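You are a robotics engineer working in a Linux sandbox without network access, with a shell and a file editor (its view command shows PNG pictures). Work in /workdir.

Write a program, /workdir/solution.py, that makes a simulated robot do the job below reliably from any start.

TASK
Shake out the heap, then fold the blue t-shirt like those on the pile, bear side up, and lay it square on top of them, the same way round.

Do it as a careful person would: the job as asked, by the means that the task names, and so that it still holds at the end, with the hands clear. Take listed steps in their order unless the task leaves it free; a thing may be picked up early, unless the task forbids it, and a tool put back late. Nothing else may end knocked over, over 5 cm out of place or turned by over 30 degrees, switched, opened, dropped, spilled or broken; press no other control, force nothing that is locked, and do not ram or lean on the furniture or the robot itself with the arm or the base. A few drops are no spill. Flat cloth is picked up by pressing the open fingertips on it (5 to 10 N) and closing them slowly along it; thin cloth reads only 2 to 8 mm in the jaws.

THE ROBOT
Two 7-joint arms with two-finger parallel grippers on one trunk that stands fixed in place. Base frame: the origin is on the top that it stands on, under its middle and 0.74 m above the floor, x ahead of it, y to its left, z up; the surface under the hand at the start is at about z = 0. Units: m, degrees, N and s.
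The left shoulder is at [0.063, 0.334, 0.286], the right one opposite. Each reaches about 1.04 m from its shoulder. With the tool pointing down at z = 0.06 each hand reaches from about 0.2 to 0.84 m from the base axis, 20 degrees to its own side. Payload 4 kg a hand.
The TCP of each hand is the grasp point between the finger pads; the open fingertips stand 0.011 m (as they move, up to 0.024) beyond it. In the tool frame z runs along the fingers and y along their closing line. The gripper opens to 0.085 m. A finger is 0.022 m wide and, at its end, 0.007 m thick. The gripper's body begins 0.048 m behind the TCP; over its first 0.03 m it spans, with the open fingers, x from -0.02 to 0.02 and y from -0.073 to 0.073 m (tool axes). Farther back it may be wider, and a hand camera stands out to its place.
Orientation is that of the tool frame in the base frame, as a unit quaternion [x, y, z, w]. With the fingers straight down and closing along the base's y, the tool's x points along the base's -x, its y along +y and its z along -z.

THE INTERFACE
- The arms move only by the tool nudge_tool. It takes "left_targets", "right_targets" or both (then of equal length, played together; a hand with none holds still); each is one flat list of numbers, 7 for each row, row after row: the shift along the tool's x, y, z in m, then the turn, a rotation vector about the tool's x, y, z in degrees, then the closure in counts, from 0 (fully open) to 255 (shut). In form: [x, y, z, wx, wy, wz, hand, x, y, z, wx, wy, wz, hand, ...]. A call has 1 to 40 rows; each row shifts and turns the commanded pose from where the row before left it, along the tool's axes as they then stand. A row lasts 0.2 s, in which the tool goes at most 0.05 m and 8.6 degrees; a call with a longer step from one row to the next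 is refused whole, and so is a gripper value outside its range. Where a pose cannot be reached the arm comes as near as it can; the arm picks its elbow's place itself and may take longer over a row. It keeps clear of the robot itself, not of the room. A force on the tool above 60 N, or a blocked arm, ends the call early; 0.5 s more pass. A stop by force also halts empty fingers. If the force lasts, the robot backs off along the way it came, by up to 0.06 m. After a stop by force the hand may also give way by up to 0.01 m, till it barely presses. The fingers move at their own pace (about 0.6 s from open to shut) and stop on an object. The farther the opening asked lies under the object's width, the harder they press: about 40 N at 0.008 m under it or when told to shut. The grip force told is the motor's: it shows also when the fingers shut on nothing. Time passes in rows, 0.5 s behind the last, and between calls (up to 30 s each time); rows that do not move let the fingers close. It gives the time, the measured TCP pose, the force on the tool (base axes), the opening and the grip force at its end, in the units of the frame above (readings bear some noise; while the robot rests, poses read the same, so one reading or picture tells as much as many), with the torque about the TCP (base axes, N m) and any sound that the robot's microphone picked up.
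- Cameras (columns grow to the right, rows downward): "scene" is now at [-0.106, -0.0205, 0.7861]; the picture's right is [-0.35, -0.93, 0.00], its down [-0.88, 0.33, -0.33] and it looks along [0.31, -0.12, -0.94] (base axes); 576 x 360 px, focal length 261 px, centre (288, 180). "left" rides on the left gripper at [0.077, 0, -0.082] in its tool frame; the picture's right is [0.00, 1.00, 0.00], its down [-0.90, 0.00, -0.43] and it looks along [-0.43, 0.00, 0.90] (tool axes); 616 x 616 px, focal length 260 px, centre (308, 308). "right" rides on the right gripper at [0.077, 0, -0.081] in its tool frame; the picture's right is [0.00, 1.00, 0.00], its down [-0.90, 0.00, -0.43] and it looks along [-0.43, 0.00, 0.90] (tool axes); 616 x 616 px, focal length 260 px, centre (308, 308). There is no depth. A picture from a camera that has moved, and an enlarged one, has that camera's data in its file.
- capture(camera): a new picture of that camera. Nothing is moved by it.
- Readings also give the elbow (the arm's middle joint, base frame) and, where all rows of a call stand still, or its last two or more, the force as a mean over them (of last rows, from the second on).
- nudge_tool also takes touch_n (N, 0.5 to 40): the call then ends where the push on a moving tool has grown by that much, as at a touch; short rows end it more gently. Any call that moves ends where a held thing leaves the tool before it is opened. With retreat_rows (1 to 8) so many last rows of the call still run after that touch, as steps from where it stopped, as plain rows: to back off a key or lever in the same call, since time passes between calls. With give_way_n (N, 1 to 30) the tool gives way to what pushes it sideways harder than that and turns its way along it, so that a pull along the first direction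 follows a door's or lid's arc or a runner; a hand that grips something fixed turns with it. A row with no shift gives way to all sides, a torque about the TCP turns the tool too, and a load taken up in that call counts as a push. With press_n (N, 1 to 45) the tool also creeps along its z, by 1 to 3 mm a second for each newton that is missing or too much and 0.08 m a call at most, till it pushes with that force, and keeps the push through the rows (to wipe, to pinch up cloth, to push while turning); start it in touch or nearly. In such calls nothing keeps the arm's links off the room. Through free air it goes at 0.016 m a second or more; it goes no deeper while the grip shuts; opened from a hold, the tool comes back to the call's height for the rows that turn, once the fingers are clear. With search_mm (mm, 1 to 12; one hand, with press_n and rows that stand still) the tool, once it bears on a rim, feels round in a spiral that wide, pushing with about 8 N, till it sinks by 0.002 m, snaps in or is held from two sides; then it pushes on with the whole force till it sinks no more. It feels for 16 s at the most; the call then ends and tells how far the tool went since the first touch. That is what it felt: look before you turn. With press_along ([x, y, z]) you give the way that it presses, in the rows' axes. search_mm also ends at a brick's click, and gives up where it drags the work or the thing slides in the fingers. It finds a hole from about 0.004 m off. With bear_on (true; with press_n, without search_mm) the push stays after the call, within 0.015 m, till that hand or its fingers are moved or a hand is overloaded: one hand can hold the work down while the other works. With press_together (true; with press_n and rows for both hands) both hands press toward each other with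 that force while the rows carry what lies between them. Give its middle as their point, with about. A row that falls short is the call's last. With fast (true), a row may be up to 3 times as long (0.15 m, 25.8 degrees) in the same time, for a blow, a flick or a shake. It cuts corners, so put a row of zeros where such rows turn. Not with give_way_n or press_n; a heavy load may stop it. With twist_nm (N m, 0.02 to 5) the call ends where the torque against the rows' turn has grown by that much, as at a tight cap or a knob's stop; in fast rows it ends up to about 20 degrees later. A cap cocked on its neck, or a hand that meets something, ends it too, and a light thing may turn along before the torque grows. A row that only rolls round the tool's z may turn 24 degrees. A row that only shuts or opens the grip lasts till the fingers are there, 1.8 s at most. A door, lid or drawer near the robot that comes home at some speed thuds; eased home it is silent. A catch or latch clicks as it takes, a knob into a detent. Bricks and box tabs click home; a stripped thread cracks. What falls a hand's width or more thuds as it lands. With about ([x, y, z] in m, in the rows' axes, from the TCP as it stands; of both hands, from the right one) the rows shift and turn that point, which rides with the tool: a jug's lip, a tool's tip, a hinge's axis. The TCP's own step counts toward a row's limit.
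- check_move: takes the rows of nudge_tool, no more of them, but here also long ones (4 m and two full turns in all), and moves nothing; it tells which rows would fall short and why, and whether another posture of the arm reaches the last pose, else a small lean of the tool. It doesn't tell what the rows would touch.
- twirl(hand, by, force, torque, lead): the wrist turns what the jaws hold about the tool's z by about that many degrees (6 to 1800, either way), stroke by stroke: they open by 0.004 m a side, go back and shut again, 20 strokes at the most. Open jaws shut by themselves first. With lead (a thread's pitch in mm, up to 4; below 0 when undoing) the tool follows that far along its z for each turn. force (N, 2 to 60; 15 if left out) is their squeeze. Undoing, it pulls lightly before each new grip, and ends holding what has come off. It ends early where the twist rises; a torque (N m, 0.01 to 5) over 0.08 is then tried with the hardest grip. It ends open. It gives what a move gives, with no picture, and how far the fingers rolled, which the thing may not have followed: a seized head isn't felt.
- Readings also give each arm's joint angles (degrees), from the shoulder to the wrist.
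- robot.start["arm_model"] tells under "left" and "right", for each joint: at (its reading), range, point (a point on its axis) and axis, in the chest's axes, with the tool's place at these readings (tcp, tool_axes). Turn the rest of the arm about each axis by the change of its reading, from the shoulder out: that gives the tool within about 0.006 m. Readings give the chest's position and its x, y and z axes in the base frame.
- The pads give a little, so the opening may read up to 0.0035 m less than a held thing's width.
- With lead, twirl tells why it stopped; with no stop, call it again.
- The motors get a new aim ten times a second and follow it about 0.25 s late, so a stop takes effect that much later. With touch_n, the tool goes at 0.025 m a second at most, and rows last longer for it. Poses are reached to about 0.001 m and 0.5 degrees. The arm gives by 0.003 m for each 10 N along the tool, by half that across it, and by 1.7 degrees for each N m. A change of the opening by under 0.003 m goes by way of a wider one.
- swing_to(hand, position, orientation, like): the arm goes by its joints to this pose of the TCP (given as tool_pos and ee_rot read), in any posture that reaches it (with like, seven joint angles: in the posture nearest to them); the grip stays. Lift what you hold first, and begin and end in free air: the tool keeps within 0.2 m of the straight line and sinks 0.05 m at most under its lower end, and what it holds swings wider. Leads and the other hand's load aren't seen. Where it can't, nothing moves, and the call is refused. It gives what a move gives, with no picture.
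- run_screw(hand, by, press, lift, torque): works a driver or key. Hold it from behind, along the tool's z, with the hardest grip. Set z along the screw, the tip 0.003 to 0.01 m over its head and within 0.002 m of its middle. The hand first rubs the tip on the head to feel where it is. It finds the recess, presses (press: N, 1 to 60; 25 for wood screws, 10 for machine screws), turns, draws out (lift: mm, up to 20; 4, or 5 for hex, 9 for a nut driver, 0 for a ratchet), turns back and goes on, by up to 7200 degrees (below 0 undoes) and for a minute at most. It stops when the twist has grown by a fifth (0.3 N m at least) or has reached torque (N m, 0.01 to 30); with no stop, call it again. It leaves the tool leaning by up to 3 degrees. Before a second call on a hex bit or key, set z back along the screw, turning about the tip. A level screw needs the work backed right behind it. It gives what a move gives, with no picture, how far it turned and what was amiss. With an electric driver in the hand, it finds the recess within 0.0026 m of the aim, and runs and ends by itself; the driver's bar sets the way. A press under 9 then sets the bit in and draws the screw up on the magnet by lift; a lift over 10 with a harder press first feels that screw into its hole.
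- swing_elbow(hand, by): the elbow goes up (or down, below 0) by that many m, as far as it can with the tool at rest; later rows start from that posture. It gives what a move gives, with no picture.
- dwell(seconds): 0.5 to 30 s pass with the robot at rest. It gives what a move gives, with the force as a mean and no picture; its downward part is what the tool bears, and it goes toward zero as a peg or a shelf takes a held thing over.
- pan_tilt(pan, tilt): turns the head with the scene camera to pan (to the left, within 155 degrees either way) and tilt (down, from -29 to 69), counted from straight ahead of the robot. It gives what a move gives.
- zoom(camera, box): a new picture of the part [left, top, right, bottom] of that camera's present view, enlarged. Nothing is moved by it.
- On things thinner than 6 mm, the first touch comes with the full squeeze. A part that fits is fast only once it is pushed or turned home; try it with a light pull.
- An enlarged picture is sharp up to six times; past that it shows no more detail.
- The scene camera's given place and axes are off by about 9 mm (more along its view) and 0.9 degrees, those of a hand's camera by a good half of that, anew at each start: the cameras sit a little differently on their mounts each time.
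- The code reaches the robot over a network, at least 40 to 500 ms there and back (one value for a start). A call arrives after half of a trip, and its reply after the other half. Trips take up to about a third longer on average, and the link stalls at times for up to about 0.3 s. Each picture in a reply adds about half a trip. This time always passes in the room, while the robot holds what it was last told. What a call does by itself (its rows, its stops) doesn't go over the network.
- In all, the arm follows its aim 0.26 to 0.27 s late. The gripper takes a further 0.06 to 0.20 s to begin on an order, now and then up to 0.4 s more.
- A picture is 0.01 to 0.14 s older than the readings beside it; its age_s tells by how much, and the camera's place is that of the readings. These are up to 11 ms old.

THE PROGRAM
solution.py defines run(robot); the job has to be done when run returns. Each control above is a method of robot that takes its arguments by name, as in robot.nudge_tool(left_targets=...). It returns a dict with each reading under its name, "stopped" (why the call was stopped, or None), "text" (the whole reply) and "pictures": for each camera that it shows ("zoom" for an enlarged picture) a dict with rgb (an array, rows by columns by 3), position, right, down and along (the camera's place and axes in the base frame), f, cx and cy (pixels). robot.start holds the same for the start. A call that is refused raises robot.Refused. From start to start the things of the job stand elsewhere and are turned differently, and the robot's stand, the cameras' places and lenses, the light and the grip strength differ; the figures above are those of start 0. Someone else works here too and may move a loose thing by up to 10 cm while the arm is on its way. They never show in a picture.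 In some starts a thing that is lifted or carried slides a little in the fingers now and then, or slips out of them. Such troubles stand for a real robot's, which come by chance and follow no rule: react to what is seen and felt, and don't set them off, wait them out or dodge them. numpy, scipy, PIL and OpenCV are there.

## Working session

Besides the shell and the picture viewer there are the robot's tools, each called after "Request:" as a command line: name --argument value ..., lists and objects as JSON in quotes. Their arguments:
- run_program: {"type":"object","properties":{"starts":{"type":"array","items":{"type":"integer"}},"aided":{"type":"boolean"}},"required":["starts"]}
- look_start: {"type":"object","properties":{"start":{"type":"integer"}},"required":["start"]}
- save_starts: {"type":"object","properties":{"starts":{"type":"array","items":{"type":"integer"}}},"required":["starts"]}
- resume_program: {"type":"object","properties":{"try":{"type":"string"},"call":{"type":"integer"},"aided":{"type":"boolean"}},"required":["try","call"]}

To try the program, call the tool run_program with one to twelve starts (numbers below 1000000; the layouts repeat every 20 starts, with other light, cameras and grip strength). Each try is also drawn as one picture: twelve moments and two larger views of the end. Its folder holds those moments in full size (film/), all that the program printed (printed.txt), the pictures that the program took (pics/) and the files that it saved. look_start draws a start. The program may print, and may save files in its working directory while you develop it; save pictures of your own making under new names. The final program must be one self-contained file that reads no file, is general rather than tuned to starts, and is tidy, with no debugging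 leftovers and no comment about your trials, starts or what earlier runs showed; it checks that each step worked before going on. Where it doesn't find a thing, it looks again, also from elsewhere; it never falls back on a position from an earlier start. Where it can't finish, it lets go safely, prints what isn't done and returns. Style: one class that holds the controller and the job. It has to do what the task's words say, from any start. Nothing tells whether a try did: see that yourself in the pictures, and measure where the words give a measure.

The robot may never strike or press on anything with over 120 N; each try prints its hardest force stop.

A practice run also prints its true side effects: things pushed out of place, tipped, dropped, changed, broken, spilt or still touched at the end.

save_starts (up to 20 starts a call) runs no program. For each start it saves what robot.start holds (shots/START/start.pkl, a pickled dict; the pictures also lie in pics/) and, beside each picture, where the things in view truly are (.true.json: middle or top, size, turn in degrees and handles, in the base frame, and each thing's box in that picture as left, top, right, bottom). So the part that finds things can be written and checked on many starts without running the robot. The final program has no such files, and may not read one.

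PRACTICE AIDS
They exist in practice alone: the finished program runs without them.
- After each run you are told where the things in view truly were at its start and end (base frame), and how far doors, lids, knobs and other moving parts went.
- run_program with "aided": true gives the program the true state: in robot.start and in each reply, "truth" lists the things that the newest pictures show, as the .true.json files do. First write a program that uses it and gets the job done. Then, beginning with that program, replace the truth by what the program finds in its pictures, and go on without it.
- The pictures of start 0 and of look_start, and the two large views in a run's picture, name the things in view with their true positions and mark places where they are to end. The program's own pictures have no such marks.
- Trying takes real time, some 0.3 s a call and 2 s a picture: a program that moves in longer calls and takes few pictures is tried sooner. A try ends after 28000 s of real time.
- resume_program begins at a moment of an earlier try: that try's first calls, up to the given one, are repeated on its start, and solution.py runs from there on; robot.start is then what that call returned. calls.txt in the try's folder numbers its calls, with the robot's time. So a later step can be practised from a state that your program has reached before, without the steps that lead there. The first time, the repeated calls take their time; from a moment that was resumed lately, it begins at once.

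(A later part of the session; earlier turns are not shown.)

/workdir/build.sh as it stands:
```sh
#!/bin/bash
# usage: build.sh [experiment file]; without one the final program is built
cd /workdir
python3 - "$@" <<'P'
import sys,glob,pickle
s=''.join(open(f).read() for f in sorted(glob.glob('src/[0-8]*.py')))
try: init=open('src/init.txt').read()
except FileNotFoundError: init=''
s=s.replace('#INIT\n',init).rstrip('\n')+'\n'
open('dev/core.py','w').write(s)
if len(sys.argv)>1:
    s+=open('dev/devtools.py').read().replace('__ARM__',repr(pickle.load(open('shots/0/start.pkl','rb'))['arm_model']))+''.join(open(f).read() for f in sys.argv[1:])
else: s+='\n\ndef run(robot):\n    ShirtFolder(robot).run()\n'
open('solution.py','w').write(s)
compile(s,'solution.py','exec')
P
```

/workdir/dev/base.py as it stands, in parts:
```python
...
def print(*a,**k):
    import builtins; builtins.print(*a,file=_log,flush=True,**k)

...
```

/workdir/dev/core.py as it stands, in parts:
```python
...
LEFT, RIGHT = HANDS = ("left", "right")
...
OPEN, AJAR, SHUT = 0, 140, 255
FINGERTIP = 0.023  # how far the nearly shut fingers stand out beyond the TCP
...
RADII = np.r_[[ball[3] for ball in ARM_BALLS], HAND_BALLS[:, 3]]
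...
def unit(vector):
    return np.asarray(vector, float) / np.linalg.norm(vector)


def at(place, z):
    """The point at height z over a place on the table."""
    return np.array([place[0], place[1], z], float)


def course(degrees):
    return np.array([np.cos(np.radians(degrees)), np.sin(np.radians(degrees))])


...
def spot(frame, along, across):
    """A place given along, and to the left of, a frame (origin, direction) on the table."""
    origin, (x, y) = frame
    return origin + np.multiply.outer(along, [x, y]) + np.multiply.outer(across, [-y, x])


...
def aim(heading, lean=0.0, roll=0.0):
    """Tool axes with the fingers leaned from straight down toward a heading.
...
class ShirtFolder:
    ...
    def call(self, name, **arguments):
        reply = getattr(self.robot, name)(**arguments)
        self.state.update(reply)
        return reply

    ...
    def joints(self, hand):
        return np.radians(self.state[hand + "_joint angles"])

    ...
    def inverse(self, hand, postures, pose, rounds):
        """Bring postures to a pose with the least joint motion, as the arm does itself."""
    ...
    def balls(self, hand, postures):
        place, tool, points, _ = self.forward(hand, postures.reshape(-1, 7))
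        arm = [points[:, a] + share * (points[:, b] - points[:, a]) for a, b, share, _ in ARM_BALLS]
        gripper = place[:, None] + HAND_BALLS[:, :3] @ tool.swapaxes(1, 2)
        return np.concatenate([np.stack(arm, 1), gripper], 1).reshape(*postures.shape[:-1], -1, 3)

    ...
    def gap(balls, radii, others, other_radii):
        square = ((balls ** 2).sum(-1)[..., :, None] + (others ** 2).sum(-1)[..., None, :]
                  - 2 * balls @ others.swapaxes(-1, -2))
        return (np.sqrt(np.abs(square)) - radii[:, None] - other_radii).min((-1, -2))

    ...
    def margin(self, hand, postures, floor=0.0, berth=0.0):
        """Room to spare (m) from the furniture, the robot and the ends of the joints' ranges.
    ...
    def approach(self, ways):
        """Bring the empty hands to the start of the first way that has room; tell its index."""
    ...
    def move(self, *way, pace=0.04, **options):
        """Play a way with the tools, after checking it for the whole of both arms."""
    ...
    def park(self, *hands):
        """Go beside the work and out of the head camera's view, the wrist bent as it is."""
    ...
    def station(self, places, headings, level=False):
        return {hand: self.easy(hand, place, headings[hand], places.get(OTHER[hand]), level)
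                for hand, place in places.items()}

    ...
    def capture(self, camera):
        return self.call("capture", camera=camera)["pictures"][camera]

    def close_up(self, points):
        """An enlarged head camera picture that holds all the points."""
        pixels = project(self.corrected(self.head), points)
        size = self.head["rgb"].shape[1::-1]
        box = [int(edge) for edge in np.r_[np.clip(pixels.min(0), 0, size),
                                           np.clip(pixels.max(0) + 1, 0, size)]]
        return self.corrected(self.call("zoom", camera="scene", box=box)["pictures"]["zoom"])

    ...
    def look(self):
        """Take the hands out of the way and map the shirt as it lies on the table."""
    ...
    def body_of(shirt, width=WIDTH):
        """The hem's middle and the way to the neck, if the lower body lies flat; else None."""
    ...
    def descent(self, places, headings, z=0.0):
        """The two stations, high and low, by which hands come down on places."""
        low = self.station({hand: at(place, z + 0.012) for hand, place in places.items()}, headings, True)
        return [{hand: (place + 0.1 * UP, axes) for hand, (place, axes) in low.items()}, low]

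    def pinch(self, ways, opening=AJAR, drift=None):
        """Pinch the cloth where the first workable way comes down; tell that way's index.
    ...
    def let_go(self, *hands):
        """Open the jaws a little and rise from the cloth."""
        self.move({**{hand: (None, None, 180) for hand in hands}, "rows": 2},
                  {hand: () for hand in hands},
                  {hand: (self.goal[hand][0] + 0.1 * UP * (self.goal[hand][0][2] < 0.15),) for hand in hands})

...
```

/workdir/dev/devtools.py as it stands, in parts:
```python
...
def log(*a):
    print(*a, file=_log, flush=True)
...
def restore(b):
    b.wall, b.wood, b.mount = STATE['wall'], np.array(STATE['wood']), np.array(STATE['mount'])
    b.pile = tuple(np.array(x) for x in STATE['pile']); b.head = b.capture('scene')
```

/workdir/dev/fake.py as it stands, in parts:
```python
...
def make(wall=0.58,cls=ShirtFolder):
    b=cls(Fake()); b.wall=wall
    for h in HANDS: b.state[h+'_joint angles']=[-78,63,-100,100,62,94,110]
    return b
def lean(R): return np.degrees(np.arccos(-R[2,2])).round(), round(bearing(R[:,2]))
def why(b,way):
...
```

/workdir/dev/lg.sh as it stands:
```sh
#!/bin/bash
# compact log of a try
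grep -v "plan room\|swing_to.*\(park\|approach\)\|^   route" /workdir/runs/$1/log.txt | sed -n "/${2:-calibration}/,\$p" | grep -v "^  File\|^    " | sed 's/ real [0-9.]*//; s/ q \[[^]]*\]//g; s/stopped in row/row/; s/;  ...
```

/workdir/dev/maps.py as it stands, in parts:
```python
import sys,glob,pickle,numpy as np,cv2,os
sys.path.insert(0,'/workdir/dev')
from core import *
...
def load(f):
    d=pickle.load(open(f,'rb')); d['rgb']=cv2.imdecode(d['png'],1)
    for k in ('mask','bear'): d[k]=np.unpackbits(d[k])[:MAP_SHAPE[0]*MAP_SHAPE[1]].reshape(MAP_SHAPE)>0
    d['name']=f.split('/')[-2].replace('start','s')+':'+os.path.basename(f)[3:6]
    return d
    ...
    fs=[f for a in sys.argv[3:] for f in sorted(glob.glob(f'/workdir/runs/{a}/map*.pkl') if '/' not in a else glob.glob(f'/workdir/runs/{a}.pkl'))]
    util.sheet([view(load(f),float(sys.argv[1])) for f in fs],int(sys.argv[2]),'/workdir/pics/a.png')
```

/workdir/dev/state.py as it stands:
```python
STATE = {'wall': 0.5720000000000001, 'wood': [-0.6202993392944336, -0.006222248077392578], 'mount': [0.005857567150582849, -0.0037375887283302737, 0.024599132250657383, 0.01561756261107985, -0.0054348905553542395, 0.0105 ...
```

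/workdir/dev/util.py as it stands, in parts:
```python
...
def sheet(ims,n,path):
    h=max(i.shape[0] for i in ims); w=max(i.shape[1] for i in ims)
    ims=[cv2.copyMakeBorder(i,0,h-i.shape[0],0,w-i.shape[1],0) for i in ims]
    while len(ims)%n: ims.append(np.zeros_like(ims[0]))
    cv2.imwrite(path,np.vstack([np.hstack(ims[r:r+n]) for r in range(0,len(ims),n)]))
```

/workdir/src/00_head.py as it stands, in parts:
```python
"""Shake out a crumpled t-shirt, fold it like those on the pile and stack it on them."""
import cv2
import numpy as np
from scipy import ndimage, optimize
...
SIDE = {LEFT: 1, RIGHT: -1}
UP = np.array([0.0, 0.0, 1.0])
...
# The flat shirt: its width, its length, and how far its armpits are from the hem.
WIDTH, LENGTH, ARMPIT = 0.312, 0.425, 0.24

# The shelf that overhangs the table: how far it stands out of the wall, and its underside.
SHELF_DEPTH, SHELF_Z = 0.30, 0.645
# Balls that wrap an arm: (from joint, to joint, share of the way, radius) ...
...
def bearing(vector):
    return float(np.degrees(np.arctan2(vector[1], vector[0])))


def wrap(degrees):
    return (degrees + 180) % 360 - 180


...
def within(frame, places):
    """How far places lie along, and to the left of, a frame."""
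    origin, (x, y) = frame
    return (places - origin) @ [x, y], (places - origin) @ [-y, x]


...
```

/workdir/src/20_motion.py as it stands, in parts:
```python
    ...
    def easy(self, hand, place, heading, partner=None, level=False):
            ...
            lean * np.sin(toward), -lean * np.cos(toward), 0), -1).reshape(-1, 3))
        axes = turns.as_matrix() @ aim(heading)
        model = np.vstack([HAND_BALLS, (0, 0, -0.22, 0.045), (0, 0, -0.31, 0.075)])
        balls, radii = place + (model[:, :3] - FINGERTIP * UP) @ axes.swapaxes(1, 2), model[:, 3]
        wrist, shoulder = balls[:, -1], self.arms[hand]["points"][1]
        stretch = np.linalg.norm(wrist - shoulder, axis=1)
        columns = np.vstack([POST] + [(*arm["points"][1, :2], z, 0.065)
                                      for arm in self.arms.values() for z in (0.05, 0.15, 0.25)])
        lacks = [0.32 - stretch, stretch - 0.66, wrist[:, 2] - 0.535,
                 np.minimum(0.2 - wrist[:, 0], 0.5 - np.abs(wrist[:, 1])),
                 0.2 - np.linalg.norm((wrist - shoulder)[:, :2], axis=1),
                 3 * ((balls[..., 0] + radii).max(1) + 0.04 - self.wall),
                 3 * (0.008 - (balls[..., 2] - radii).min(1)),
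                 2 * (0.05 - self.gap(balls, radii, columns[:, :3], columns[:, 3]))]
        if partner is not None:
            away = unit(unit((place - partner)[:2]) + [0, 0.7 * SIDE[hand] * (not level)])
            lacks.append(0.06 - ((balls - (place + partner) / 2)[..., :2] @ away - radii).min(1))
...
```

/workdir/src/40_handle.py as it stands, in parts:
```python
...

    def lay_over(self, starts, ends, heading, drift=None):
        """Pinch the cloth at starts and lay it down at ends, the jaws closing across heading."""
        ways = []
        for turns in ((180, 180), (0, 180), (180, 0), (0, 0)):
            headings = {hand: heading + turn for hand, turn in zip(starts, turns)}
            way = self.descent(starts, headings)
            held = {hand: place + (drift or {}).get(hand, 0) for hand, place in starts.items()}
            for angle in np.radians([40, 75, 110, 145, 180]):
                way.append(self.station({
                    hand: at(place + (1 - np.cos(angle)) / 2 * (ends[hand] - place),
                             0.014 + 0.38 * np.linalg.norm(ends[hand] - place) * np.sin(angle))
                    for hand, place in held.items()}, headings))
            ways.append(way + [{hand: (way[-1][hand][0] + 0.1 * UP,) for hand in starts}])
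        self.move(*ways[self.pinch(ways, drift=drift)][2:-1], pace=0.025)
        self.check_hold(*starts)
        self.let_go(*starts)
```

Request:
resume_program --try "012_start5" --call 176 --aided true

```text
start 5: the program ran to its end; ended at 450 s after 31 calls; force stops 0; side effects: none; picture: runs/013_start5/film.png
truly, at the start (base frame, m): blue t-shirt middle [0.041, -0.137, 0.032], its own corners (two of the hem, then the upper outer ends) [[0.046, -0.216, 0.001], [0.036, -0.144, 0.001], [0.139, -0.088, 0.001], [-0.036, -0.192, 0.001]], the middle of its top edge [0.063, -0.053, 0.005], 21% lying open
truly, at the end (base frame, m): blue t-shirt middle [0.374, -0.043, 0.029], its own corners (two of the hem, then the upper outer ends) [[0.464, 0.038, 0.002], [0.342, -0.029, 0.001], [0.455, -0.12, 0.003], [0.402, 0.017, 0.008]], the middle of its top edge [0.377, -0.012, 0.008], 21% lying open; guest towel middle [0.297, 0.399, 0.023], its own corners [[0.422, 0.428, 0.001], [0.309, 0.441, 0.004], [0.151, 0.456, 0.003], [0.284, 0.357, 0.017]], 18% lying open; folded blue t-shirt middle [0.001, -0.635, 0.04], turned -81.0 degrees; folded blue t-shirt middle [0.013, -0.624, 0.019], turned -83.0 degrees; stacking board middle [0.006, -0.63, 0.005], turned -82.0 degrees
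```

```bash
cd /workdir; dev/lg.sh 013_start5 zoom 200 | grep -v truth; ls runs/013_start5/pics/*.png; cat > dev/pics.py <<'P'
import sys,glob,cv2; sys.path.insert(0,'/workdir/dev'); import util
n=int(sys.argv[1]); size=int(sys.argv[2]); ims=[]
for g in sys.argv[3:]:
    for f in sorted(glob.glob('/workdir/runs/'+g)):
        im=cv2.imread(f); k=size/max(im.shape[:2]); im=cv2.resize(im,None,fx=k,fy=k,interpolation=cv2.INTER_AREA)
        cv2.putText(im,f.split('/')[3].replace('start','s')+' '+f.split('/')[-1][:3],(2,12),0,0.4,(0,255,255),1); ims.append(im)
util.sheet(ims,n,'/workdir/pics/a.png')
P
python3 dev/pics.py 5 320 '013_start5/pics/*zoom.png' '013_start5/pics/*left.png'
```

```text
[2] zoom t=396.2 close_up<look
[5] nudge_tool t=402.4  | l [0.3, 0.2198, 0.1996] w 0.0847 F [0.4, 0.4, 1.3] m 0.038 e 1.0
[11] nudge_tool t=422.0 pinch | r [0.2914, -0.0414, 0.0338] w 0.038 F [0.3, 0.8, -0.3] m 0.047 e 1.1
[12] nudge_tool t=424.3 pinch | r [0.2777, -0.0411, 0.0286] w 0.0049 F [1.3, -0.2, 5.8] m 0.041 e 6.4
[13] nudge_tool t=426.9  | r [0.1854, -0.05, 0.1957] w 0.0049 F [-0.5, -0.9, -0.6] m 0.033 e 1.7
[14] zoom t=426.9 close_up<shot
[15] capture t=426.9 capture<shot
[16] nudge_tool t=430.5  | r [0.4207, -0.0546, 0.281] w 0.0043 F [0.6, 0.4, -1.1] m 0.079 e 4.1
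[17] zoom t=430.5 close_up<shot
[18] capture t=430.5 capture<shot
[19] nudge_tool t=435.8  | r [0.2799, -0.0418, 0.0404] w 0.0043 F [0.2, 0.0, 0.9] m 0.040 e 2.5
[20] zoom t=435.8 close_up<shot
[21] capture t=435.8 capture<shot
[22] nudge_tool t=438.7 let_go | r [0.2793, -0.0416, 0.1398] w 0.0244 F [0.4, -0.1, 0.1] m 0.057 e 3.3
[23] zoom t=438.7 close_up<shot
[24] capture t=438.7 capture<shot
[25] REFUSED swing_to it found no way there; nothing moved
[31] zoom t=449.6 close_up<look
runs/013_start5/pics/217_zoom.png
runs/013_start5/pics/218_scene.png
runs/013_start5/pics/219_zoom.png
runs/013_start5/pics/232_zoom.png
runs/013_start5/pics/233_left.png
runs/013_start5/pics/235_zoom.png
runs/013_start5/pics/236_left.png
runs/013_start5/pics/238_zoom.png
runs/013_start5/pics/239_left.png
runs/013_start5/pics/241_zoom.png
runs/013_start5/pics/242_left.png
runs/013_start5/pics/250_zoom.png
```

View /workdir/pics/a.png

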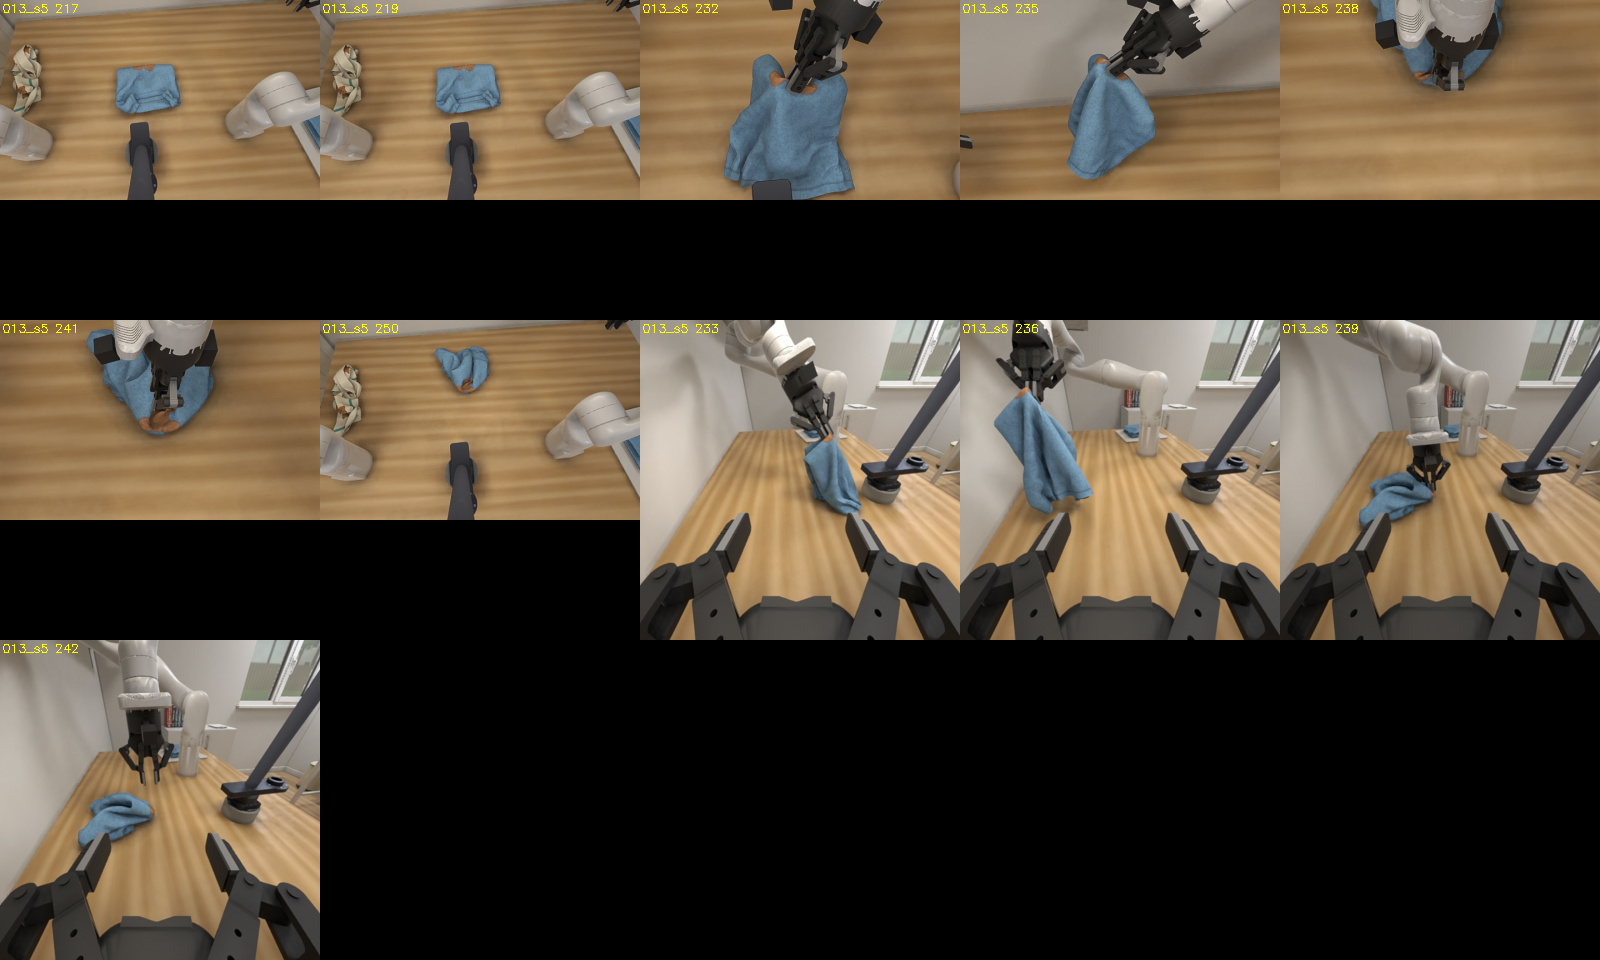

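```bash
cd /workdir && cat > dev/e10.py <<'P'
def drag_ways(b,tip):
    ways=[]
    for turn in (0,180):
        path=[(tip,-45,0.02),((0.42,-0.27),-55,0.02),((0.44,-0.47),-85,0.02),((0.37,-0.64),-115,0.02),((0.25,-0.69),-150,0.03),((0.16,-0.67),-175,0.085),((0.04,-0.63),-190,0.08),((-0.1,-0.57),-200,0.07)]
        ways.append(b.descent({RIGHT:tip},{RIGHT:-45+turn})+[b.station({RIGHT:at(p,z)},{RIGHT:h+turn}) for p,h,z in path])
    return ways
def main(b):
    restore(b)
    s=b.look(); o=s['outline']; tip=o[np.argmax(o@[1,-1])]-0.017*course(-45)
    ways=drag_ways(b,tip)
    w=ways[b.pinch(ways,opening=110)]
    b.call('pan_tilt',pan=-50,tilt=55); b.head=b.capture('scene')
    def shot(): b.close_up(at(b.goal[RIGHT][0],0.02)+0.28*np.array([[1,1,0],[-.4,-.4,0],[1,-.4,0],[-.4,1,0]])); b.capture('right')
    for k in ((2,4),(4,6),(6,8),(8,9),(9,10)):
        b.move(*w[k[0]:k[1]],pace=0.025); shot()
    b.let_go(RIGHT); shot()
    b.park(); b.close_up(np.array([0.05,-0.63,0.05])+0.2*np.array([[1,1,0],[-1,-1,0],[1,-1,0],[-1,1,0]]))
P
./build.sh dev/state.py dev/e10.py; cd dev; cat > t.py <<'P'
from fake import *
exec(open('e10.py').read())
b=make(0.572)
for w in drag_ways(b,np.array([0.29,-0.13])): print(why(b,w),[lean(s[RIGHT][1]) for s in w])
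P
python3 t.py | sed 's/np.float64//g'
```

```text
0.030 [((6.0), 135), ((6.0), 135), ((6.0), 135), ((6.0), 85), ((3.0), 75), ((0.0), 0), ((3.0), -150), ((15.0), -165), ((18.0), -180), ((24.0), 150)]
0.031 [((6.0), 135), ((6.0), 135), ((6.0), 135), ((6.0), 85), ((3.0), 75), ((0.0), 0), ((3.0), -150), ((15.0), -165), ((18.0), 180), ((24.0), 150)]
```

Request:
resume_program --try "012_start5" --call 176 --aided true

```text
start 5: the program ran to its end; ended at 438 s after 29 calls; force stops 0; side effects: none; picture: runs/014_start5/film.png
truly, at the start (base frame, m): blue t-shirt middle [0.041, -0.137, 0.032], its own corners (two of the hem, then the upper outer ends) [[0.046, -0.216, 0.001], [0.036, -0.144, 0.001], [0.139, -0.088, 0.001], [-0.036, -0.192, 0.001]], the middle of its top edge [0.063, -0.053, 0.005], 21% lying open
truly, at the end (base frame, m): blue t-shirt middle [0.02, -0.595, 0.055], its own corners (two of the hem, then the upper outer ends) [[0.166, -0.62, 0.002], [0.07, -0.471, 0.002], [0.003, -0.581, 0.056], [0.04, -0.57, 0.059]], the middle of its top edge [0.089, -0.542, 0.045], 30% lying open; guest towel middle [0.297, 0.399, 0.023], its own corners [[0.422, 0.428, 0.001], [0.309, 0.441, 0.004], [0.151, 0.456, 0.003], [0.284, 0.357, 0.017]], 18% lying open; folded blue t-shirt middle [-0.002, -0.634, 0.04], turned -80.0 degrees; folded blue t-shirt middle [0.012, -0.623, 0.019], turned -83.0 degrees; stacking board middle [0.006, -0.63, 0.005], turned -82.0 degrees
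```

```bash
cd /workdir; dev/lg.sh 014_start5 zoom 200 | grep nudge; python3 dev/pics.py 4 380 '014_start5/pics/*zoom.png' '014_start5/pics/*right.png'
```

```text
[5] nudge_tool t=406.4 pinch | r [0.2903, -0.1295, 0.0336] w 0.0476 F [-1.1, -0.3, 0.2] m 0.031 e 2.6
[6] nudge_tool t=411.5 pinch | r [0.2895, -0.1288, 0.0262] w 0.0065 F [0.0, -1.0, 6.2] m 0.030 e 8.8
[9] nudge_tool t=416.0  | r [0.4211, -0.2717, 0.0415] w 0.0065 F [0.5, 0.6, -0.5] m 0.054 e 2.0
[12] nudge_tool t=420.4  | r [0.3687, -0.6396, 0.0404] w 0.005 F [0.1, -0.3, 0.5] m 0.073 e 2.9
[15] nudge_tool t=423.9  | r [0.1653, -0.6672, 0.1032] w 0.0045 F [0.5, 0.2, 1.2] m 0.064 e 4.2
[18] nudge_tool t=426.2  | r [0.0461, -0.6295, 0.0984] w 0.0045 F [0.7, -0.6, 0.0] m 0.038 e 3.7
[21] nudge_tool t=428.9  | r [-0.093, -0.5734, 0.0883] w 0.0045 F [0.8, -0.9, -0.1] m 0.034 e 3.2
[24] nudge_tool t=431.9 let_go | r [-0.0919, -0.5732, 0.1888] w 0.0254 F [0.0, -0.6, -0.3] m 0.050 e 2.7
```

View /workdir/pics/a.png

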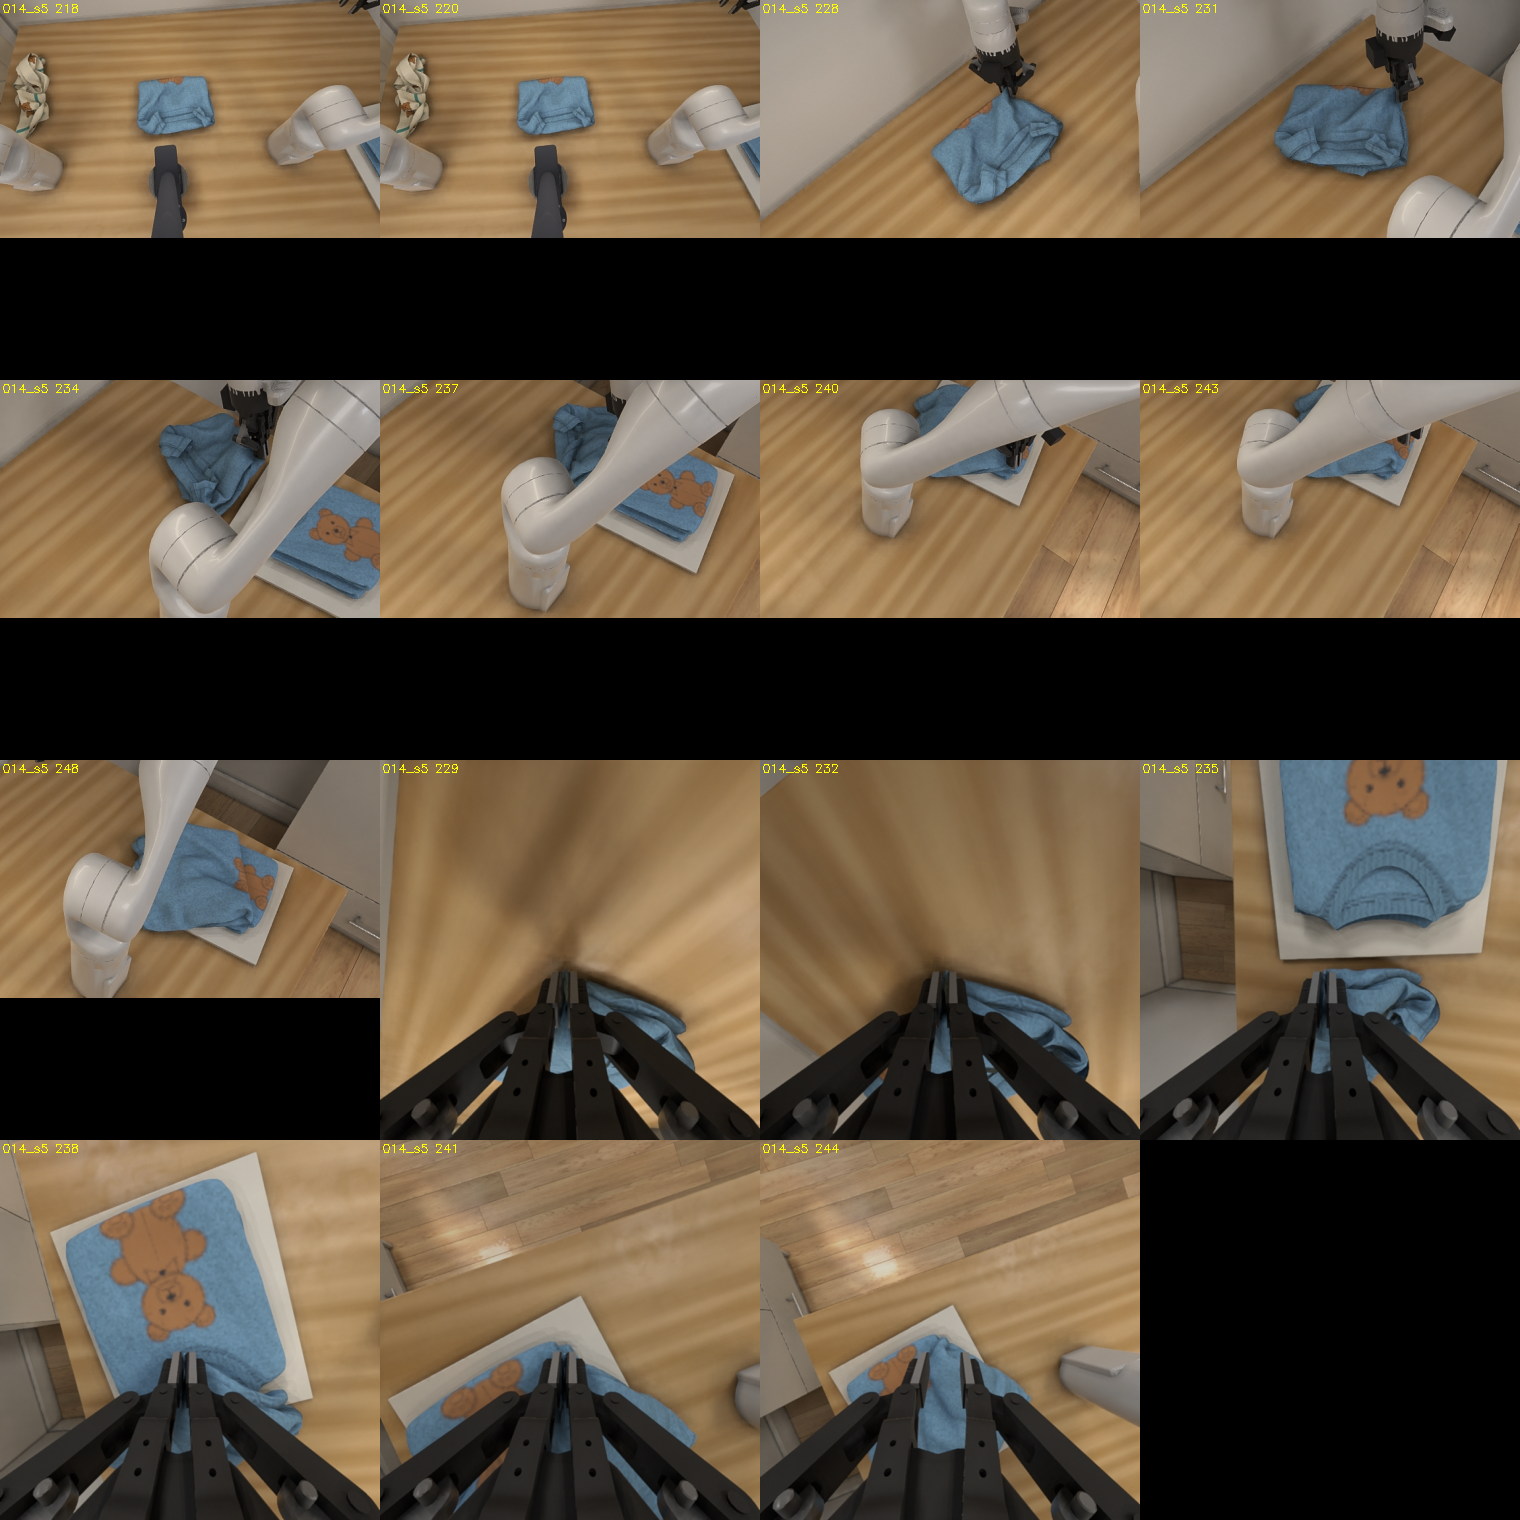

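```bash
cd /workdir/dev && cat > piles.py <<'P'
import json,glob,numpy as np
from core import course
PILES={}
for i in range(20):
    T=[t for f in glob.glob(f'/workdir/shots/{i}/pics/*.true.json') for t in (lambda j:j if isinstance(j,list) else j.get('things',j))(json.load(open(f)))]
    f=max((t for t in T if t['name']=='folded blue t-shirt'),key=lambda t:t['centre'][2],default=None)
    h=next(t for t in T if t['name']=='blue t-shirt')
    if f: PILES[i]=(round(h['centre'][0]*20)/20+0.522,np.array(f['centre'][:2]),f['yaw']+90)
PILES[5]=(0.572,np.array([0.001,-0.635]),9.)
P
cat > t.py <<'P'
from fake import *
from piles import PILES
import time
for i,(wall,c,yaw) in sorted(PILES.items()):
    b=make(wall); rng=b.random; base=b.balls(RIGHT,b.joints(RIGHT))[:3]; out=[]
    for half in (0.07,0.045):
      for d in np.arange(0,0.25,0.015):
        tip=at(spot((c,course(yaw)),-0.1+d,half),0.07); N=1200
        ax=Rotation.from_euler('ZYZ',np.c_[rng.uniform(-170,-80,N),-rng.uniform(30,80,N),rng.uniform(-180,180,N)],degrees=True).as_matrix()@np.diag([1.,-1,-1])
        low,high=b.arms[LEFT]['range']
        q,ok=b.inverse(LEFT,np.radians([60,80,-80,50,0,40,0])+rng.normal(0,1,(N,7))*[.3,.3,.6,.2,1,.6,1.5],(tip-FINGERTIP*ax[...,2],ax),16)
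        m=np.where(ok&(q[:,3]>0.4),np.minimum(b.margin(LEFT,q,floor=0.06),b.gap(b.balls(LEFT,q),RADII,base,RADII[:3])-0.015),-1); k=m.argmax()
        if m[k]>0.008: out.append((round(d,3),lean(ax[k]),np.degrees(q[k]).round().astype(int).tolist())); break
    print(i,round(wall,2),c,yaw,out,flush=True)
P
time python3 t.py | sed 's/np.float64//g'
```

```text
0 0.62 [ 0.07  -0.556] 11.0 [((0.0), ((54.0), -81), [77, 105, -111, 73, -21, -79, -115]), ((0.03), ((61.0), -146), [71, 103, -137, 24, 84, 67, 80])]
1 0.57 [-0.011 -0.568] -22.0 [((0.0), ((46.0), -80), [78, 86, -84, 73, 130, 73, -37]), ((0.0), ((54.0), -86), [76, 92, -87, 76, 143, 69, -50])]
2 0.72 [ 0.253 -0.599] 21.0 [((0.0), ((47.0), -117), [63, 87, -77, 30, 51, 45, 40]), ((0.0), ((50.0), -113), [65, 86, -64, 27, 36, 38, 13])]
3 0.72 [ 0.246 -0.612] -29.0 [((0.0), ((31.0), -118), [68, 76, -28, 24, 5, 60, 19]), ((0.0), ((33.0), -112), [65, 82, -67, 25, -129, -59, 28])]
5 0.57 [ 0.001 -0.635] 9.0 [((0.0), ((55.0), -87), [86, 88, -74, 50, -49, -50, 65]), ((0.12), ((61.0), -132), [69, 94, -84, 23, -148, -44, -74])]
6 0.72 [ 0.194 -0.617] 27.0 [((0.0), ((59.0), -119), [64, 89, -68, 35, 26, 28, 36]), ((0.015), ((58.0), -118), [67, 89, -62, 25, 18, 33, 95])]
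7 0.57 [-0.027 -0.576] 15.0 [((0.0), ((54.0), -81), [136, 81, 67, 60, -73, 21, -19]), ((0.0), ((59.0), -89), [85, 91, -80, 59, -37, -55, 85])]
8 0.62 [ 0.077 -0.575] -9.0 [((0.03), ((59.0), -150), [64, 99, -112, 26, 59, 67, 79]), ((0.0), ((59.0), -149), [68, 90, -65, 23, 8, 59, 60])]
9 0.62 [ 0.072 -0.561] 17.0 [((0.0), ((54.0), -81), [79, 104, -111, 68, -22, -76, -114]), ((0.015), ((59.0), -142), [68, 95, -92, 27, 40, 52, 84])]
10 0.62 [ 0.082 -0.535] 0.0 [((0.09), ((58.0), -150), [61, 105, -138, 32, 85, 77, 26]), ((0.06), ((58.0), -149), [66, 84, -31, 28, -30, 63, 70])]
11 0.57 [ 0.067 -0.559] 1.0 [((0.06), ((59.0), -151), [63, 89, -60, 27, 1, 62, 88]), ((0.015), ((60.0), -148), [72, 84, -21, 27, -44, 60, 79])]
13 0.57 [ 0.074 -0.551] 14.0 [((0.0), ((54.0), -81), [77, 105, -111, 73, -21, -78, -115]), ((0.03), ((61.0), -146), [70, 103, -137, 25, 84, 67, 80])]
14 0.67 [ 0.194 -0.525] -1.0 [((0.0), ((53.0), -153), [58, 92, -89, 25, 38, 72, 89]), ((0.0), ((47.0), -145), [60, 84, -60, 29, 14, 62, 35])]
15 0.57 [-0.007 -0.575] 3.0 [((0.0), ((44.0), -87), [86, 76, -61, 59, 105, 51, -12]), ((0.0), ((59.0), -89), [79, 92, -82, 68, -33, -59, 83])]
16 0.72 [ 0.135 -0.613] 25.0 [((0.0), ((61.0), -129), [69, 101, -118, 29, 76, 46, 43]), ((0.0), ((63.0), -123), [69, 98, -98, 29, 58, 34, 76])]
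17 0.57 [ 0.091 -0.591] 18.0 [((0.015), ((61.0), -137), [66, 88, -60, 35, 2, 39, 72]), ((0.03), ((60.0), -132), [65, 96, -94, 33, 50, 42, 22])]
18 0.57 [-0.012 -0.594] -21.0 [((0.0), ((49.0), -81), [81, 98, -103, 69, 147, 79, -82]), ((0.0), ((54.0), -86), [78, 91, -87, 69, 141, 65, -47])]
real	0m5.253s
user	0m5.344s
sys	0m0.077s
```

```bash
cd /workdir && python3 - <<'P'
s=open('src/40_handle.py').read()
a=s.index('    def lay_over')
s=s[:a]+'''    def take_edges(self, edges, path, z=0.0):
        """Gather up edges, given as (place, outward bearing); tell the stations of the path.

        The path lists (fingertip places, turns of the jaws since the pinch) for the hands.
        """
        ways = []
        for sides in itertools.product((90, -90), repeat=len(edges)):
            headings = {hand: edges[hand][1] + side for hand, side in zip(edges, sides)}
            starts = {hand: place - (TAB - 0.017) * course(outward) for hand, (place, outward) in edges.items()}
            ways.append(self.descent(starts, headings, z) + [
                self.station(places, {hand: headings[hand] + turns[hand] for hand in edges})
                for places, turns in path])
        return ways[self.pinch(ways, drift={hand: -0.017 * course(edges[hand][1]) for hand in edges})][2:]

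    @staticmethod
    def arc(edges, crease, height, land):
        """The path on which held edges go over a crease (a frame), and the edges as they land."""
        landed, path = {}, []
        for hand, (place, outward) in edges.items():
            along, across = within(crease, place)
            landed[hand] = spot(crease, along, -across), 2 * bearing(crease[1]) - outward
        for angle in np.radians([40, 75, 110, 145, 180]):
            share, places, turns = (1 - np.cos(angle)) / 2, {}, {}
            for hand in edges:
                start, end = (place - TAB * course(outward) for place, outward in (edges[hand], landed[hand]))
                rise = height * np.linalg.norm(end - start) * np.sin(angle)
                places[hand] = at(start + share * (end - start), land + rise)
                turns[hand] = share * wrap(landed[hand][1] + 180 - edges[hand][1])
            path.append((places, turns))
        return path, landed

    def smooth_off(self, outwards):
        """Let go of edges and stroke them flat in doing so."""
        self.move({**{hand: (None, None, 205) for hand in outwards}, "rows": 2}, {hand: () for hand in outwards},
                  {hand: (self.goal[hand][0] + at(0.03 * course(outward), 0.003),)
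                   for hand, outward in outwards.items()}, pace=0.012)
        self.move({hand: (self.goal[hand][0] + 0.1 * UP,) for hand in outwards})

    def slide_path(self, fold, short):
        """The path that slides the package by its fold up onto the pile, but for a last stretch."""
        neck = bearing(self.pile[1])
        before = spot(self.pile, PILE_LENGTH / 2 + 0.05, 0)
        lane = max(0.29, before[0] + 0.05)
        stops = [(spot(fold, TAB - 0.02, -0.02), bearing(fold[1]) + 15, 0.025),
                 ((lane, fold[0][1] - 0.13), 45, 0.025),
                 ((lane, before[1] + 0.13), 45, 0.025),
                 ((before + [lane, before[1] + 0.06]) / 2, neck / 2 + 15, 0.05),
                 (before, neck, PILE_TOP + 0.045)]
        last = short + TAB - PILE_LENGTH / 2
        stops += [(spot(self.pile, along, 0), neck, PILE_TOP + z) for along, z in
                  zip(np.linspace(PILE_LENGTH / 2, last, 3), (0.05, 0.045, 0.022))]
        return [({hand: at(spot((np.array(place), course(heading)), 0, SIDE[hand] * 0.065), z) for hand in HANDS},
                 {hand: heading - bearing(fold[1]) for hand in HANDS}) for place, heading, z in stops]

'''
open('src/40_handle.py','w').write(s)
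s=open('src/00_head.py').read()
s=s.replace("import cv2\n","import itertools\n\nimport cv2\n").replace("0.312, 0.425, 0.24\n","""0.312, 0.425, 0.24
PILE_WIDTH, PILE_LENGTH, PILE_TOP = 0.189, 0.229, 0.051
TAB = 0.026  # how much of an edge the jaws take in
""")
open('src/00_head.py','w').write(s)
s=open('src/20_motion.py').read()
s=s.replace("stretch - 0.66, ","stretch - 0.66, 8 * (stretch - 0.705), ")
open('src/20_motion.py','w').write(s)
P
./build.sh dev/e10.py; cd dev; cat >> fake.py <<'P'
class Dry(ShirtFolder):
    def pinch(s,ways,**k):
        s.res=[why(s,w) for w in ways]; s.ways=ways
        s.k=int(np.argmax([float(r.split()[0]) if r!='none' else -9 for r in s.res])); s.best=s.res[s.k]
        return s.k
P
cat > t.py <<'P'
from fake import *
from piles import PILES
b=make(0.572,Dry)
for y0 in (-0.06,-0.03):
  f=(np.array([0.535,y0]),course(180))
  for beta in (45,60,75):
    edges={h:(spot(f,0.385,-SIDE[h]*0.092),180-SIDE[h]*beta) for h in HANDS}
    path,l=b.arc(edges,(spot(f,0.22,0),course(90)),0.3,0.025); b.take_edges(edges,path); print(y0,beta,b.res)
for i,(wall,c,yaw) in sorted(PILES.items()):
    b=make(wall,Dry); b.pile=(c,course(yaw)); fold=(np.array([min(wall-0.26,0.38),-0.05]),course(0))
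    edges={h:(spot(fold,0,SIDE[h]*0.065),180) for h in HANDS}; out=[]
    for short in (0,0.05,0.1,0.15):
        b.take_edges(edges,b.slide_path(fold,short)); out.append(b.best)
        if b.best!='none' and float(b.best.split()[0])>0.003: break
    print(i,short,out[-2:],flush=True)
P
time python3 t.py
```

```text
-0.06 45 ['0.006', '0.006', '0.006', '0.006']
-0.06 60 ['0.013', '0.027', '0.021', '0.022']
-0.06 75 ['0.020', '0.021', '0.021', '0.021']
-0.03 45 ['0.008', '0.008', '0.008', '0.008']
-0.03 60 ['0.020', '0.015', '0.021', '0.024']
-0.03 75 ['0.024', '0.023', '0.024', '0.020']
0 0.1 ['-0.026 l:low4@29/32=-0.003 arms@31=-0.026', '0.004 arms@31=0.004']
1 0.1 ['-0.011 r:shelf7@6/36=0.003 arms@35=-0.011', '0.005 arms@36=0.005']
2 0 ['0.031']
3 0.15 ['-1.000 l:unsound l:post0@34/39=-0.040 l:joint3@37/39=-0.159', '-1.000 l:unsound l:post0@34/39=-0.041 l:joint3@38/39=-0.153']
5 0.15 ['-0.007 l:shelf7@3/33=0.001 l:low9@32/33=-0.007', '0.013']
6 0 ['0.025']
7 0.15 ['-0.024 l:shelf7@3/34=-0.013 l:low9@27/34=-0.019 arms@32=-0.024', '-0.024 l:shelf7@3/33=-0.013 l:low9@27/33=-0.019 arms@32=-0.024']
8 0.05 ['-0.012 arms@36=-0.012', '0.004 arms@35=0.004']
9 0.1 ['-0.014 l:shelf7@2/31=-0.003 arms@30=-0.014', '0.005']
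10 0.15 ['0.003 arms@30=0.003', '0.032']
11 0.1 ['-0.020 r:shelf7@6/33=0.003 arms@32=-0.020', '0.015']
13 0.15 ['-0.001 l:shelf7@3/34=0.001 l:low9@30/34=-0.001', '0.010']
14 0 ['0.014']
15 0.15 ['-0.010 l:low4@30/33=-0.007 r:shelf7@6/33=0.004 arms@32=-0.010', '-0.005 l:low4@29/32=-0.005 arms@31=-0.005']
16 0 ['0.005']
17 0.1 ['-0.002 r:shelf7@1/32=0.004 r:joint3@3/32=-0.002 arms@31=0.001', '0.012']
18 0.15 ['0.003 arms@36=0.003', '0.016']
real	1m5.302s
user	1m1.781s
sys	0m0.982s
```

```bash
cd /workdir && cat > dev/e11.py <<'P'
def side_view(b,hand,target,pos):
    z=unit(target-pos); h=bearing(z); ln=np.degrees(np.arccos(-z[2]))+25
    try:
        b.approach([[{hand:(pos,aim(h,ln))}]]); b.move({hand:(None,None,OPEN)}); b.capture(hand)
    except Trouble as t: log(t)
def main(b):
    restore(b); b.pile=(np.array([0.001,-0.635]),course(9))
    s=b.look(); f=b.body_of(s,0.195); o=s['outline']; log(f)
    edges={}
    for h in HANDS:
        out=bearing(f[1])-SIDE[h]*55; edges[h]=(o[np.argmax(o@course(out))],out)
    log(edges)
    held={h:p-TAB*course(a) for h,(p,a) in edges.items()}; zero={h:0 for h in HANDS}
    lift=({h:at(p,0.1) for h,p in held.items()},zero)
    moved={h:(p+0.04*f[1],a) for h,(p,a) in edges.items()}
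    path,landed=b.arc(moved,(spot(f,0.04+0.175,0),course(bearing(f[1])+90)),0.28,0.022)
    w=b.take_edges(edges,[lift]+path[1:])
    b.move(w[0],pace=0.025); b.close_up([(x, y, 0) for x in (0.05, 0.6) for y in (-0.3, 0.2)])
    b.move(*w[1:],pace=0.025); b.smooth_off({h:landed[h][1] for h in HANDS})
    s=b.look(); o=s['outline']
    side_view(b,LEFT,at(s['middle'],0),at(s['middle']+[-0.03,0.22],0.1))
    y=s['middle'][1]; fold=(np.array([o[np.abs(o[:,1]-y)<0.07,0].min()+0.003,y]),-f[1])
    edges={h:(spot(fold,0,SIDE[h]*0.065),bearing(f[1])) for h in HANDS}
    short=0.15
    w=b.take_edges(edges,b.slide_path(fold,short))
    b.call('pan_tilt',pan=-50,tilt=55); b.head=b.capture('scene')
    def shot(): b.close_up(at(b.goal[RIGHT][0],0.02)+0.28*np.array([[1,1,0],[-.4,-.4,0],[1,-.4,0],[-.4,1,0]]))
    b.move(*w[:3],pace=0.025); shot()
    b.move(*w[3:],pace=0.025); shot()
    b.let_go(*HANDS); b.park(LEFT)
    side_view(b,RIGHT,at(spot(b.pile,0.1,0),0),at(spot(b.pile,0.2,-0.03),0.22))
P
./build.sh dev/state.py dev/e11.py
```

```text
(no output)
```

Request:
resume_program --try "012_start5" --call 159 --aided true

```text
start 5: the program ran to its end; ended at 578 s after 99 calls; force stops 0; side effects: none; picture: runs/015_start5/film.png
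truly, at the start (base frame, m): blue t-shirt middle [0.041, -0.137, 0.032], its own corners (two of the hem, then the upper outer ends) [[0.046, -0.216, 0.001], [0.036, -0.144, 0.001], [0.139, -0.088, 0.001], [-0.036, -0.192, 0.001]], the middle of its top edge [0.063, -0.053, 0.005], 21% lying open
truly, at the end (base frame, m): blue t-shirt middle [0.133, -0.606, 0.038], its own corners (two of the hem, then the upper outer ends) [[0.196, -0.544, 0.006], [0.227, -0.647, 0.01], [0.154, -0.638, 0.014], [0.113, -0.564, 0.051]], the middle of its top edge [0.201, -0.587, 0.028], 28% lying open; guest towel middle [0.297, 0.399, 0.023], its own corners [[0.422, 0.428, 0.001], [0.309, 0.441, 0.004], [0.151, 0.456, 0.003], [0.284, 0.357, 0.017]], 18% lying open; folded blue t-shirt middle [0.001, -0.635, 0.04], turned -81.0 degrees; folded blue t-shirt middle [0.013, -0.624, 0.019], turned -83.0 degrees; stacking board middle [0.006, -0.63, 0.005], turned -82.0 degrees
```

```bash
cd /workdir; dev/lg.sh 015_start5 zoom 200 | grep -v "zoom\|capture\|swing_e"; python3 dev/pics.py 3 480 '015_start5/pics/*zoom.png' '015_start5/pics/*t.png'
```

```text
   truth {'C': [[0.531, 0.01, 0.019], [0.542, -0.083, 0.016], [0.207, -0.058, 0.007], [0.182, -0.038, 0.015]], 'neck': [0.148, -0.039, 0.002], 'lies_open': 0.56, 'top_z': 0.033}
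(array([ 0.545, -0.032]), array([-0.999, -0.035]))
{'left': (array([0.158, 0.061]), -232.98320052434886), 'right': (array([ 0.152, -0.143]), -122.98320052434886)}
[26] nudge_tool t=407.3 pinch<take_edges | l [0.1762, 0.0648, 0.0299] w 0.0387 F [-0.6, 1.0, 3.7] m 0.031 e 1.5 | r [0.1707, -0.1455, 0.0289] w 0.0388 F [-0.3, 0.9, 0.0] m 0.018 e 1.1
[27] nudge_tool t=409.6 pinch<take_edges | l [0.1862, 0.0508, 0.0304] w 0.0014 F [-1.2, 1.7, 9.7] m 0.038 e 1.5 | r [0.1766, -0.1296, 0.0279] w 0.0039 F [0.2, -2.0, 6.8] m 0.021 e 3.4
[28] nudge_tool t=411.2  | l [0.1836, 0.049, 0.1155] w 0.0014 F [0.0, -0.7, 0.2] m 0.028 e 3.3 | r [0.1802, -0.1286, 0.1135] w 0.0039 F [-0.1, -0.7, -0.8] m 0.022 e 4.0
   truth {'C': [[0.518, 0.006, 0.019], [0.529, -0.084, 0.017], [0.196, -0.062, 0.025], [0.171, -0.037, 0.032]], 'neck': [0.112, -0.042, 0.044], 'lies_open': 0.55, 'top_z': 0.106}
[30] nudge_tool t=416.3  | l [0.5061, 0.0623, 0.0384] w 0.0014 F [0.5, 0.4, 0.7] m 0.029 e 1.6 | r [0.5263, -0.1137, 0.0364] w 0.0037 F [-0.3, 0.7, 0.6] m 0.019 e 3.3
[31] nudge_tool t=418.6 smooth_off | l [0.5241, 0.0881, 0.041] w 0.0164 F [0.7, 0.6, 0.5] m 0.013 e 2.0 | r [0.5441, -0.138, 0.0391] w 0.0168 F [-0.7, 0.5, 0.5] m 0.006 e 3.3
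[32] nudge_tool t=419.9 smooth_off | l [0.5217, 0.0865, 0.1412] w 0.0164 F [-0.6, 0.4, -0.5] m 0.015 e 2.0 | r [0.5443, -0.1383, 0.1373] w 0.0168 F [1.1, -0.1, 0.0] m 0.006 e 5.0
   truth {'C': [[0.524, 0.007, 0.008], [0.535, -0.099, 0.007], [0.465, -0.076, 0.005], [0.423, 0.01, 0.011]], 'neck': [0.516, -0.036, 0.03], 'lies_open': 0.31, 'top_z': 0.048}
the arms have no room for the next move
[61] REFUSED swing_to it found no way there; nothing moved
[71] nudge_tool t=511.4 pinch<take_edges | l [0.3506, 0.0379, 0.032] w 0.0382 F [-0.4, 0.5, 3.4] m 0.020 e 1.8 | r [0.3555, -0.1146, 0.0348] w 0.0386 F [0.7, -0.2, 0.7] m 0.029 e 2.6
[72] nudge_tool t=513.7 pinch<take_edges | l [0.3675, 0.0365, 0.0323] w 0.006 F [-1.6, -0.1, 6.4] m 0.027 e 3.5 | r [0.3722, -0.1117, 0.0333] w 0.002 F [-1.4, 1.5, 6.3] m 0.037 e 3.2
[73] pan_tilt t=515.5 _run_code
   truth {'C': [[0.523, 0.006, 0.008], [0.533, -0.1, 0.007], [0.462, -0.077, 0.005], [0.424, 0.008, 0.012]], 'neck': [0.515, -0.037, 0.03], 'lies_open': 0.29, 'top_z': 0.049}
[75] nudge_tool t=521.3  | l [0.2433, -0.4162, 0.0377] w 0.0058 F [0.1, -0.1, 0.2] m 0.016 e 3.7 | r [0.3404, -0.5347, 0.0436] w 0.0015 F [0.8, 0.3, 0.1] m 0.054 e 2.5
   truth {'C': [[0.361, -0.325, 0.008], [0.447, -0.389, 0.012], [0.381, -0.425, 0.005], [0.293, -0.4, 0.011]], 'neck': [0.389, -0.357, 0.029], 'lies_open': 0.29, 'top_z': 0.045}
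[77] nudge_tool t=525.7  | l [0.0683, -0.5448, 0.0819] w 0.0058 F [2.3, -0.2, 4.7] m 0.052 e 3.0 | r [0.0751, -0.6999, 0.0932] w 0.0015 F [-0.9, 0.6, 0.6] m 0.044 e 2.4
   truth {'C': [[0.196, -0.544, 0.006], [0.226, -0.647, 0.01], [0.154, -0.637, 0.014], [0.111, -0.564, 0.053]], 'neck': [0.203, -0.586, 0.028], 'lies_open': 0.27, 'top_z': 0.082}
[79] nudge_tool t=529.6 let_go | l [0.0671, -0.5443, 0.1754] w 0.0253 F [-0.4, -0.5, -0.3] m 0.059 e 7.2 | r [0.0756, -0.6999, 0.193] w 0.0257 F [-0.3, -0.8, -0.8] m 0.021 e 1.9
[98] nudge_tool t=578.0 side_view | r [0.2035, -0.633, 0.2201] w 0.0848 F [0.6, -0.3, -1.0] m 0.037 e 0.3
   truth {'C': [[0.196, -0.544, 0.006], [0.227, -0.647, 0.01], [0.154, -0.638, 0.014], [0.113, -0.564, 0.051]], 'neck': [0.201, -0.587, 0.028], 'lies_open': 0.28, 'top_z': 0.079}
```

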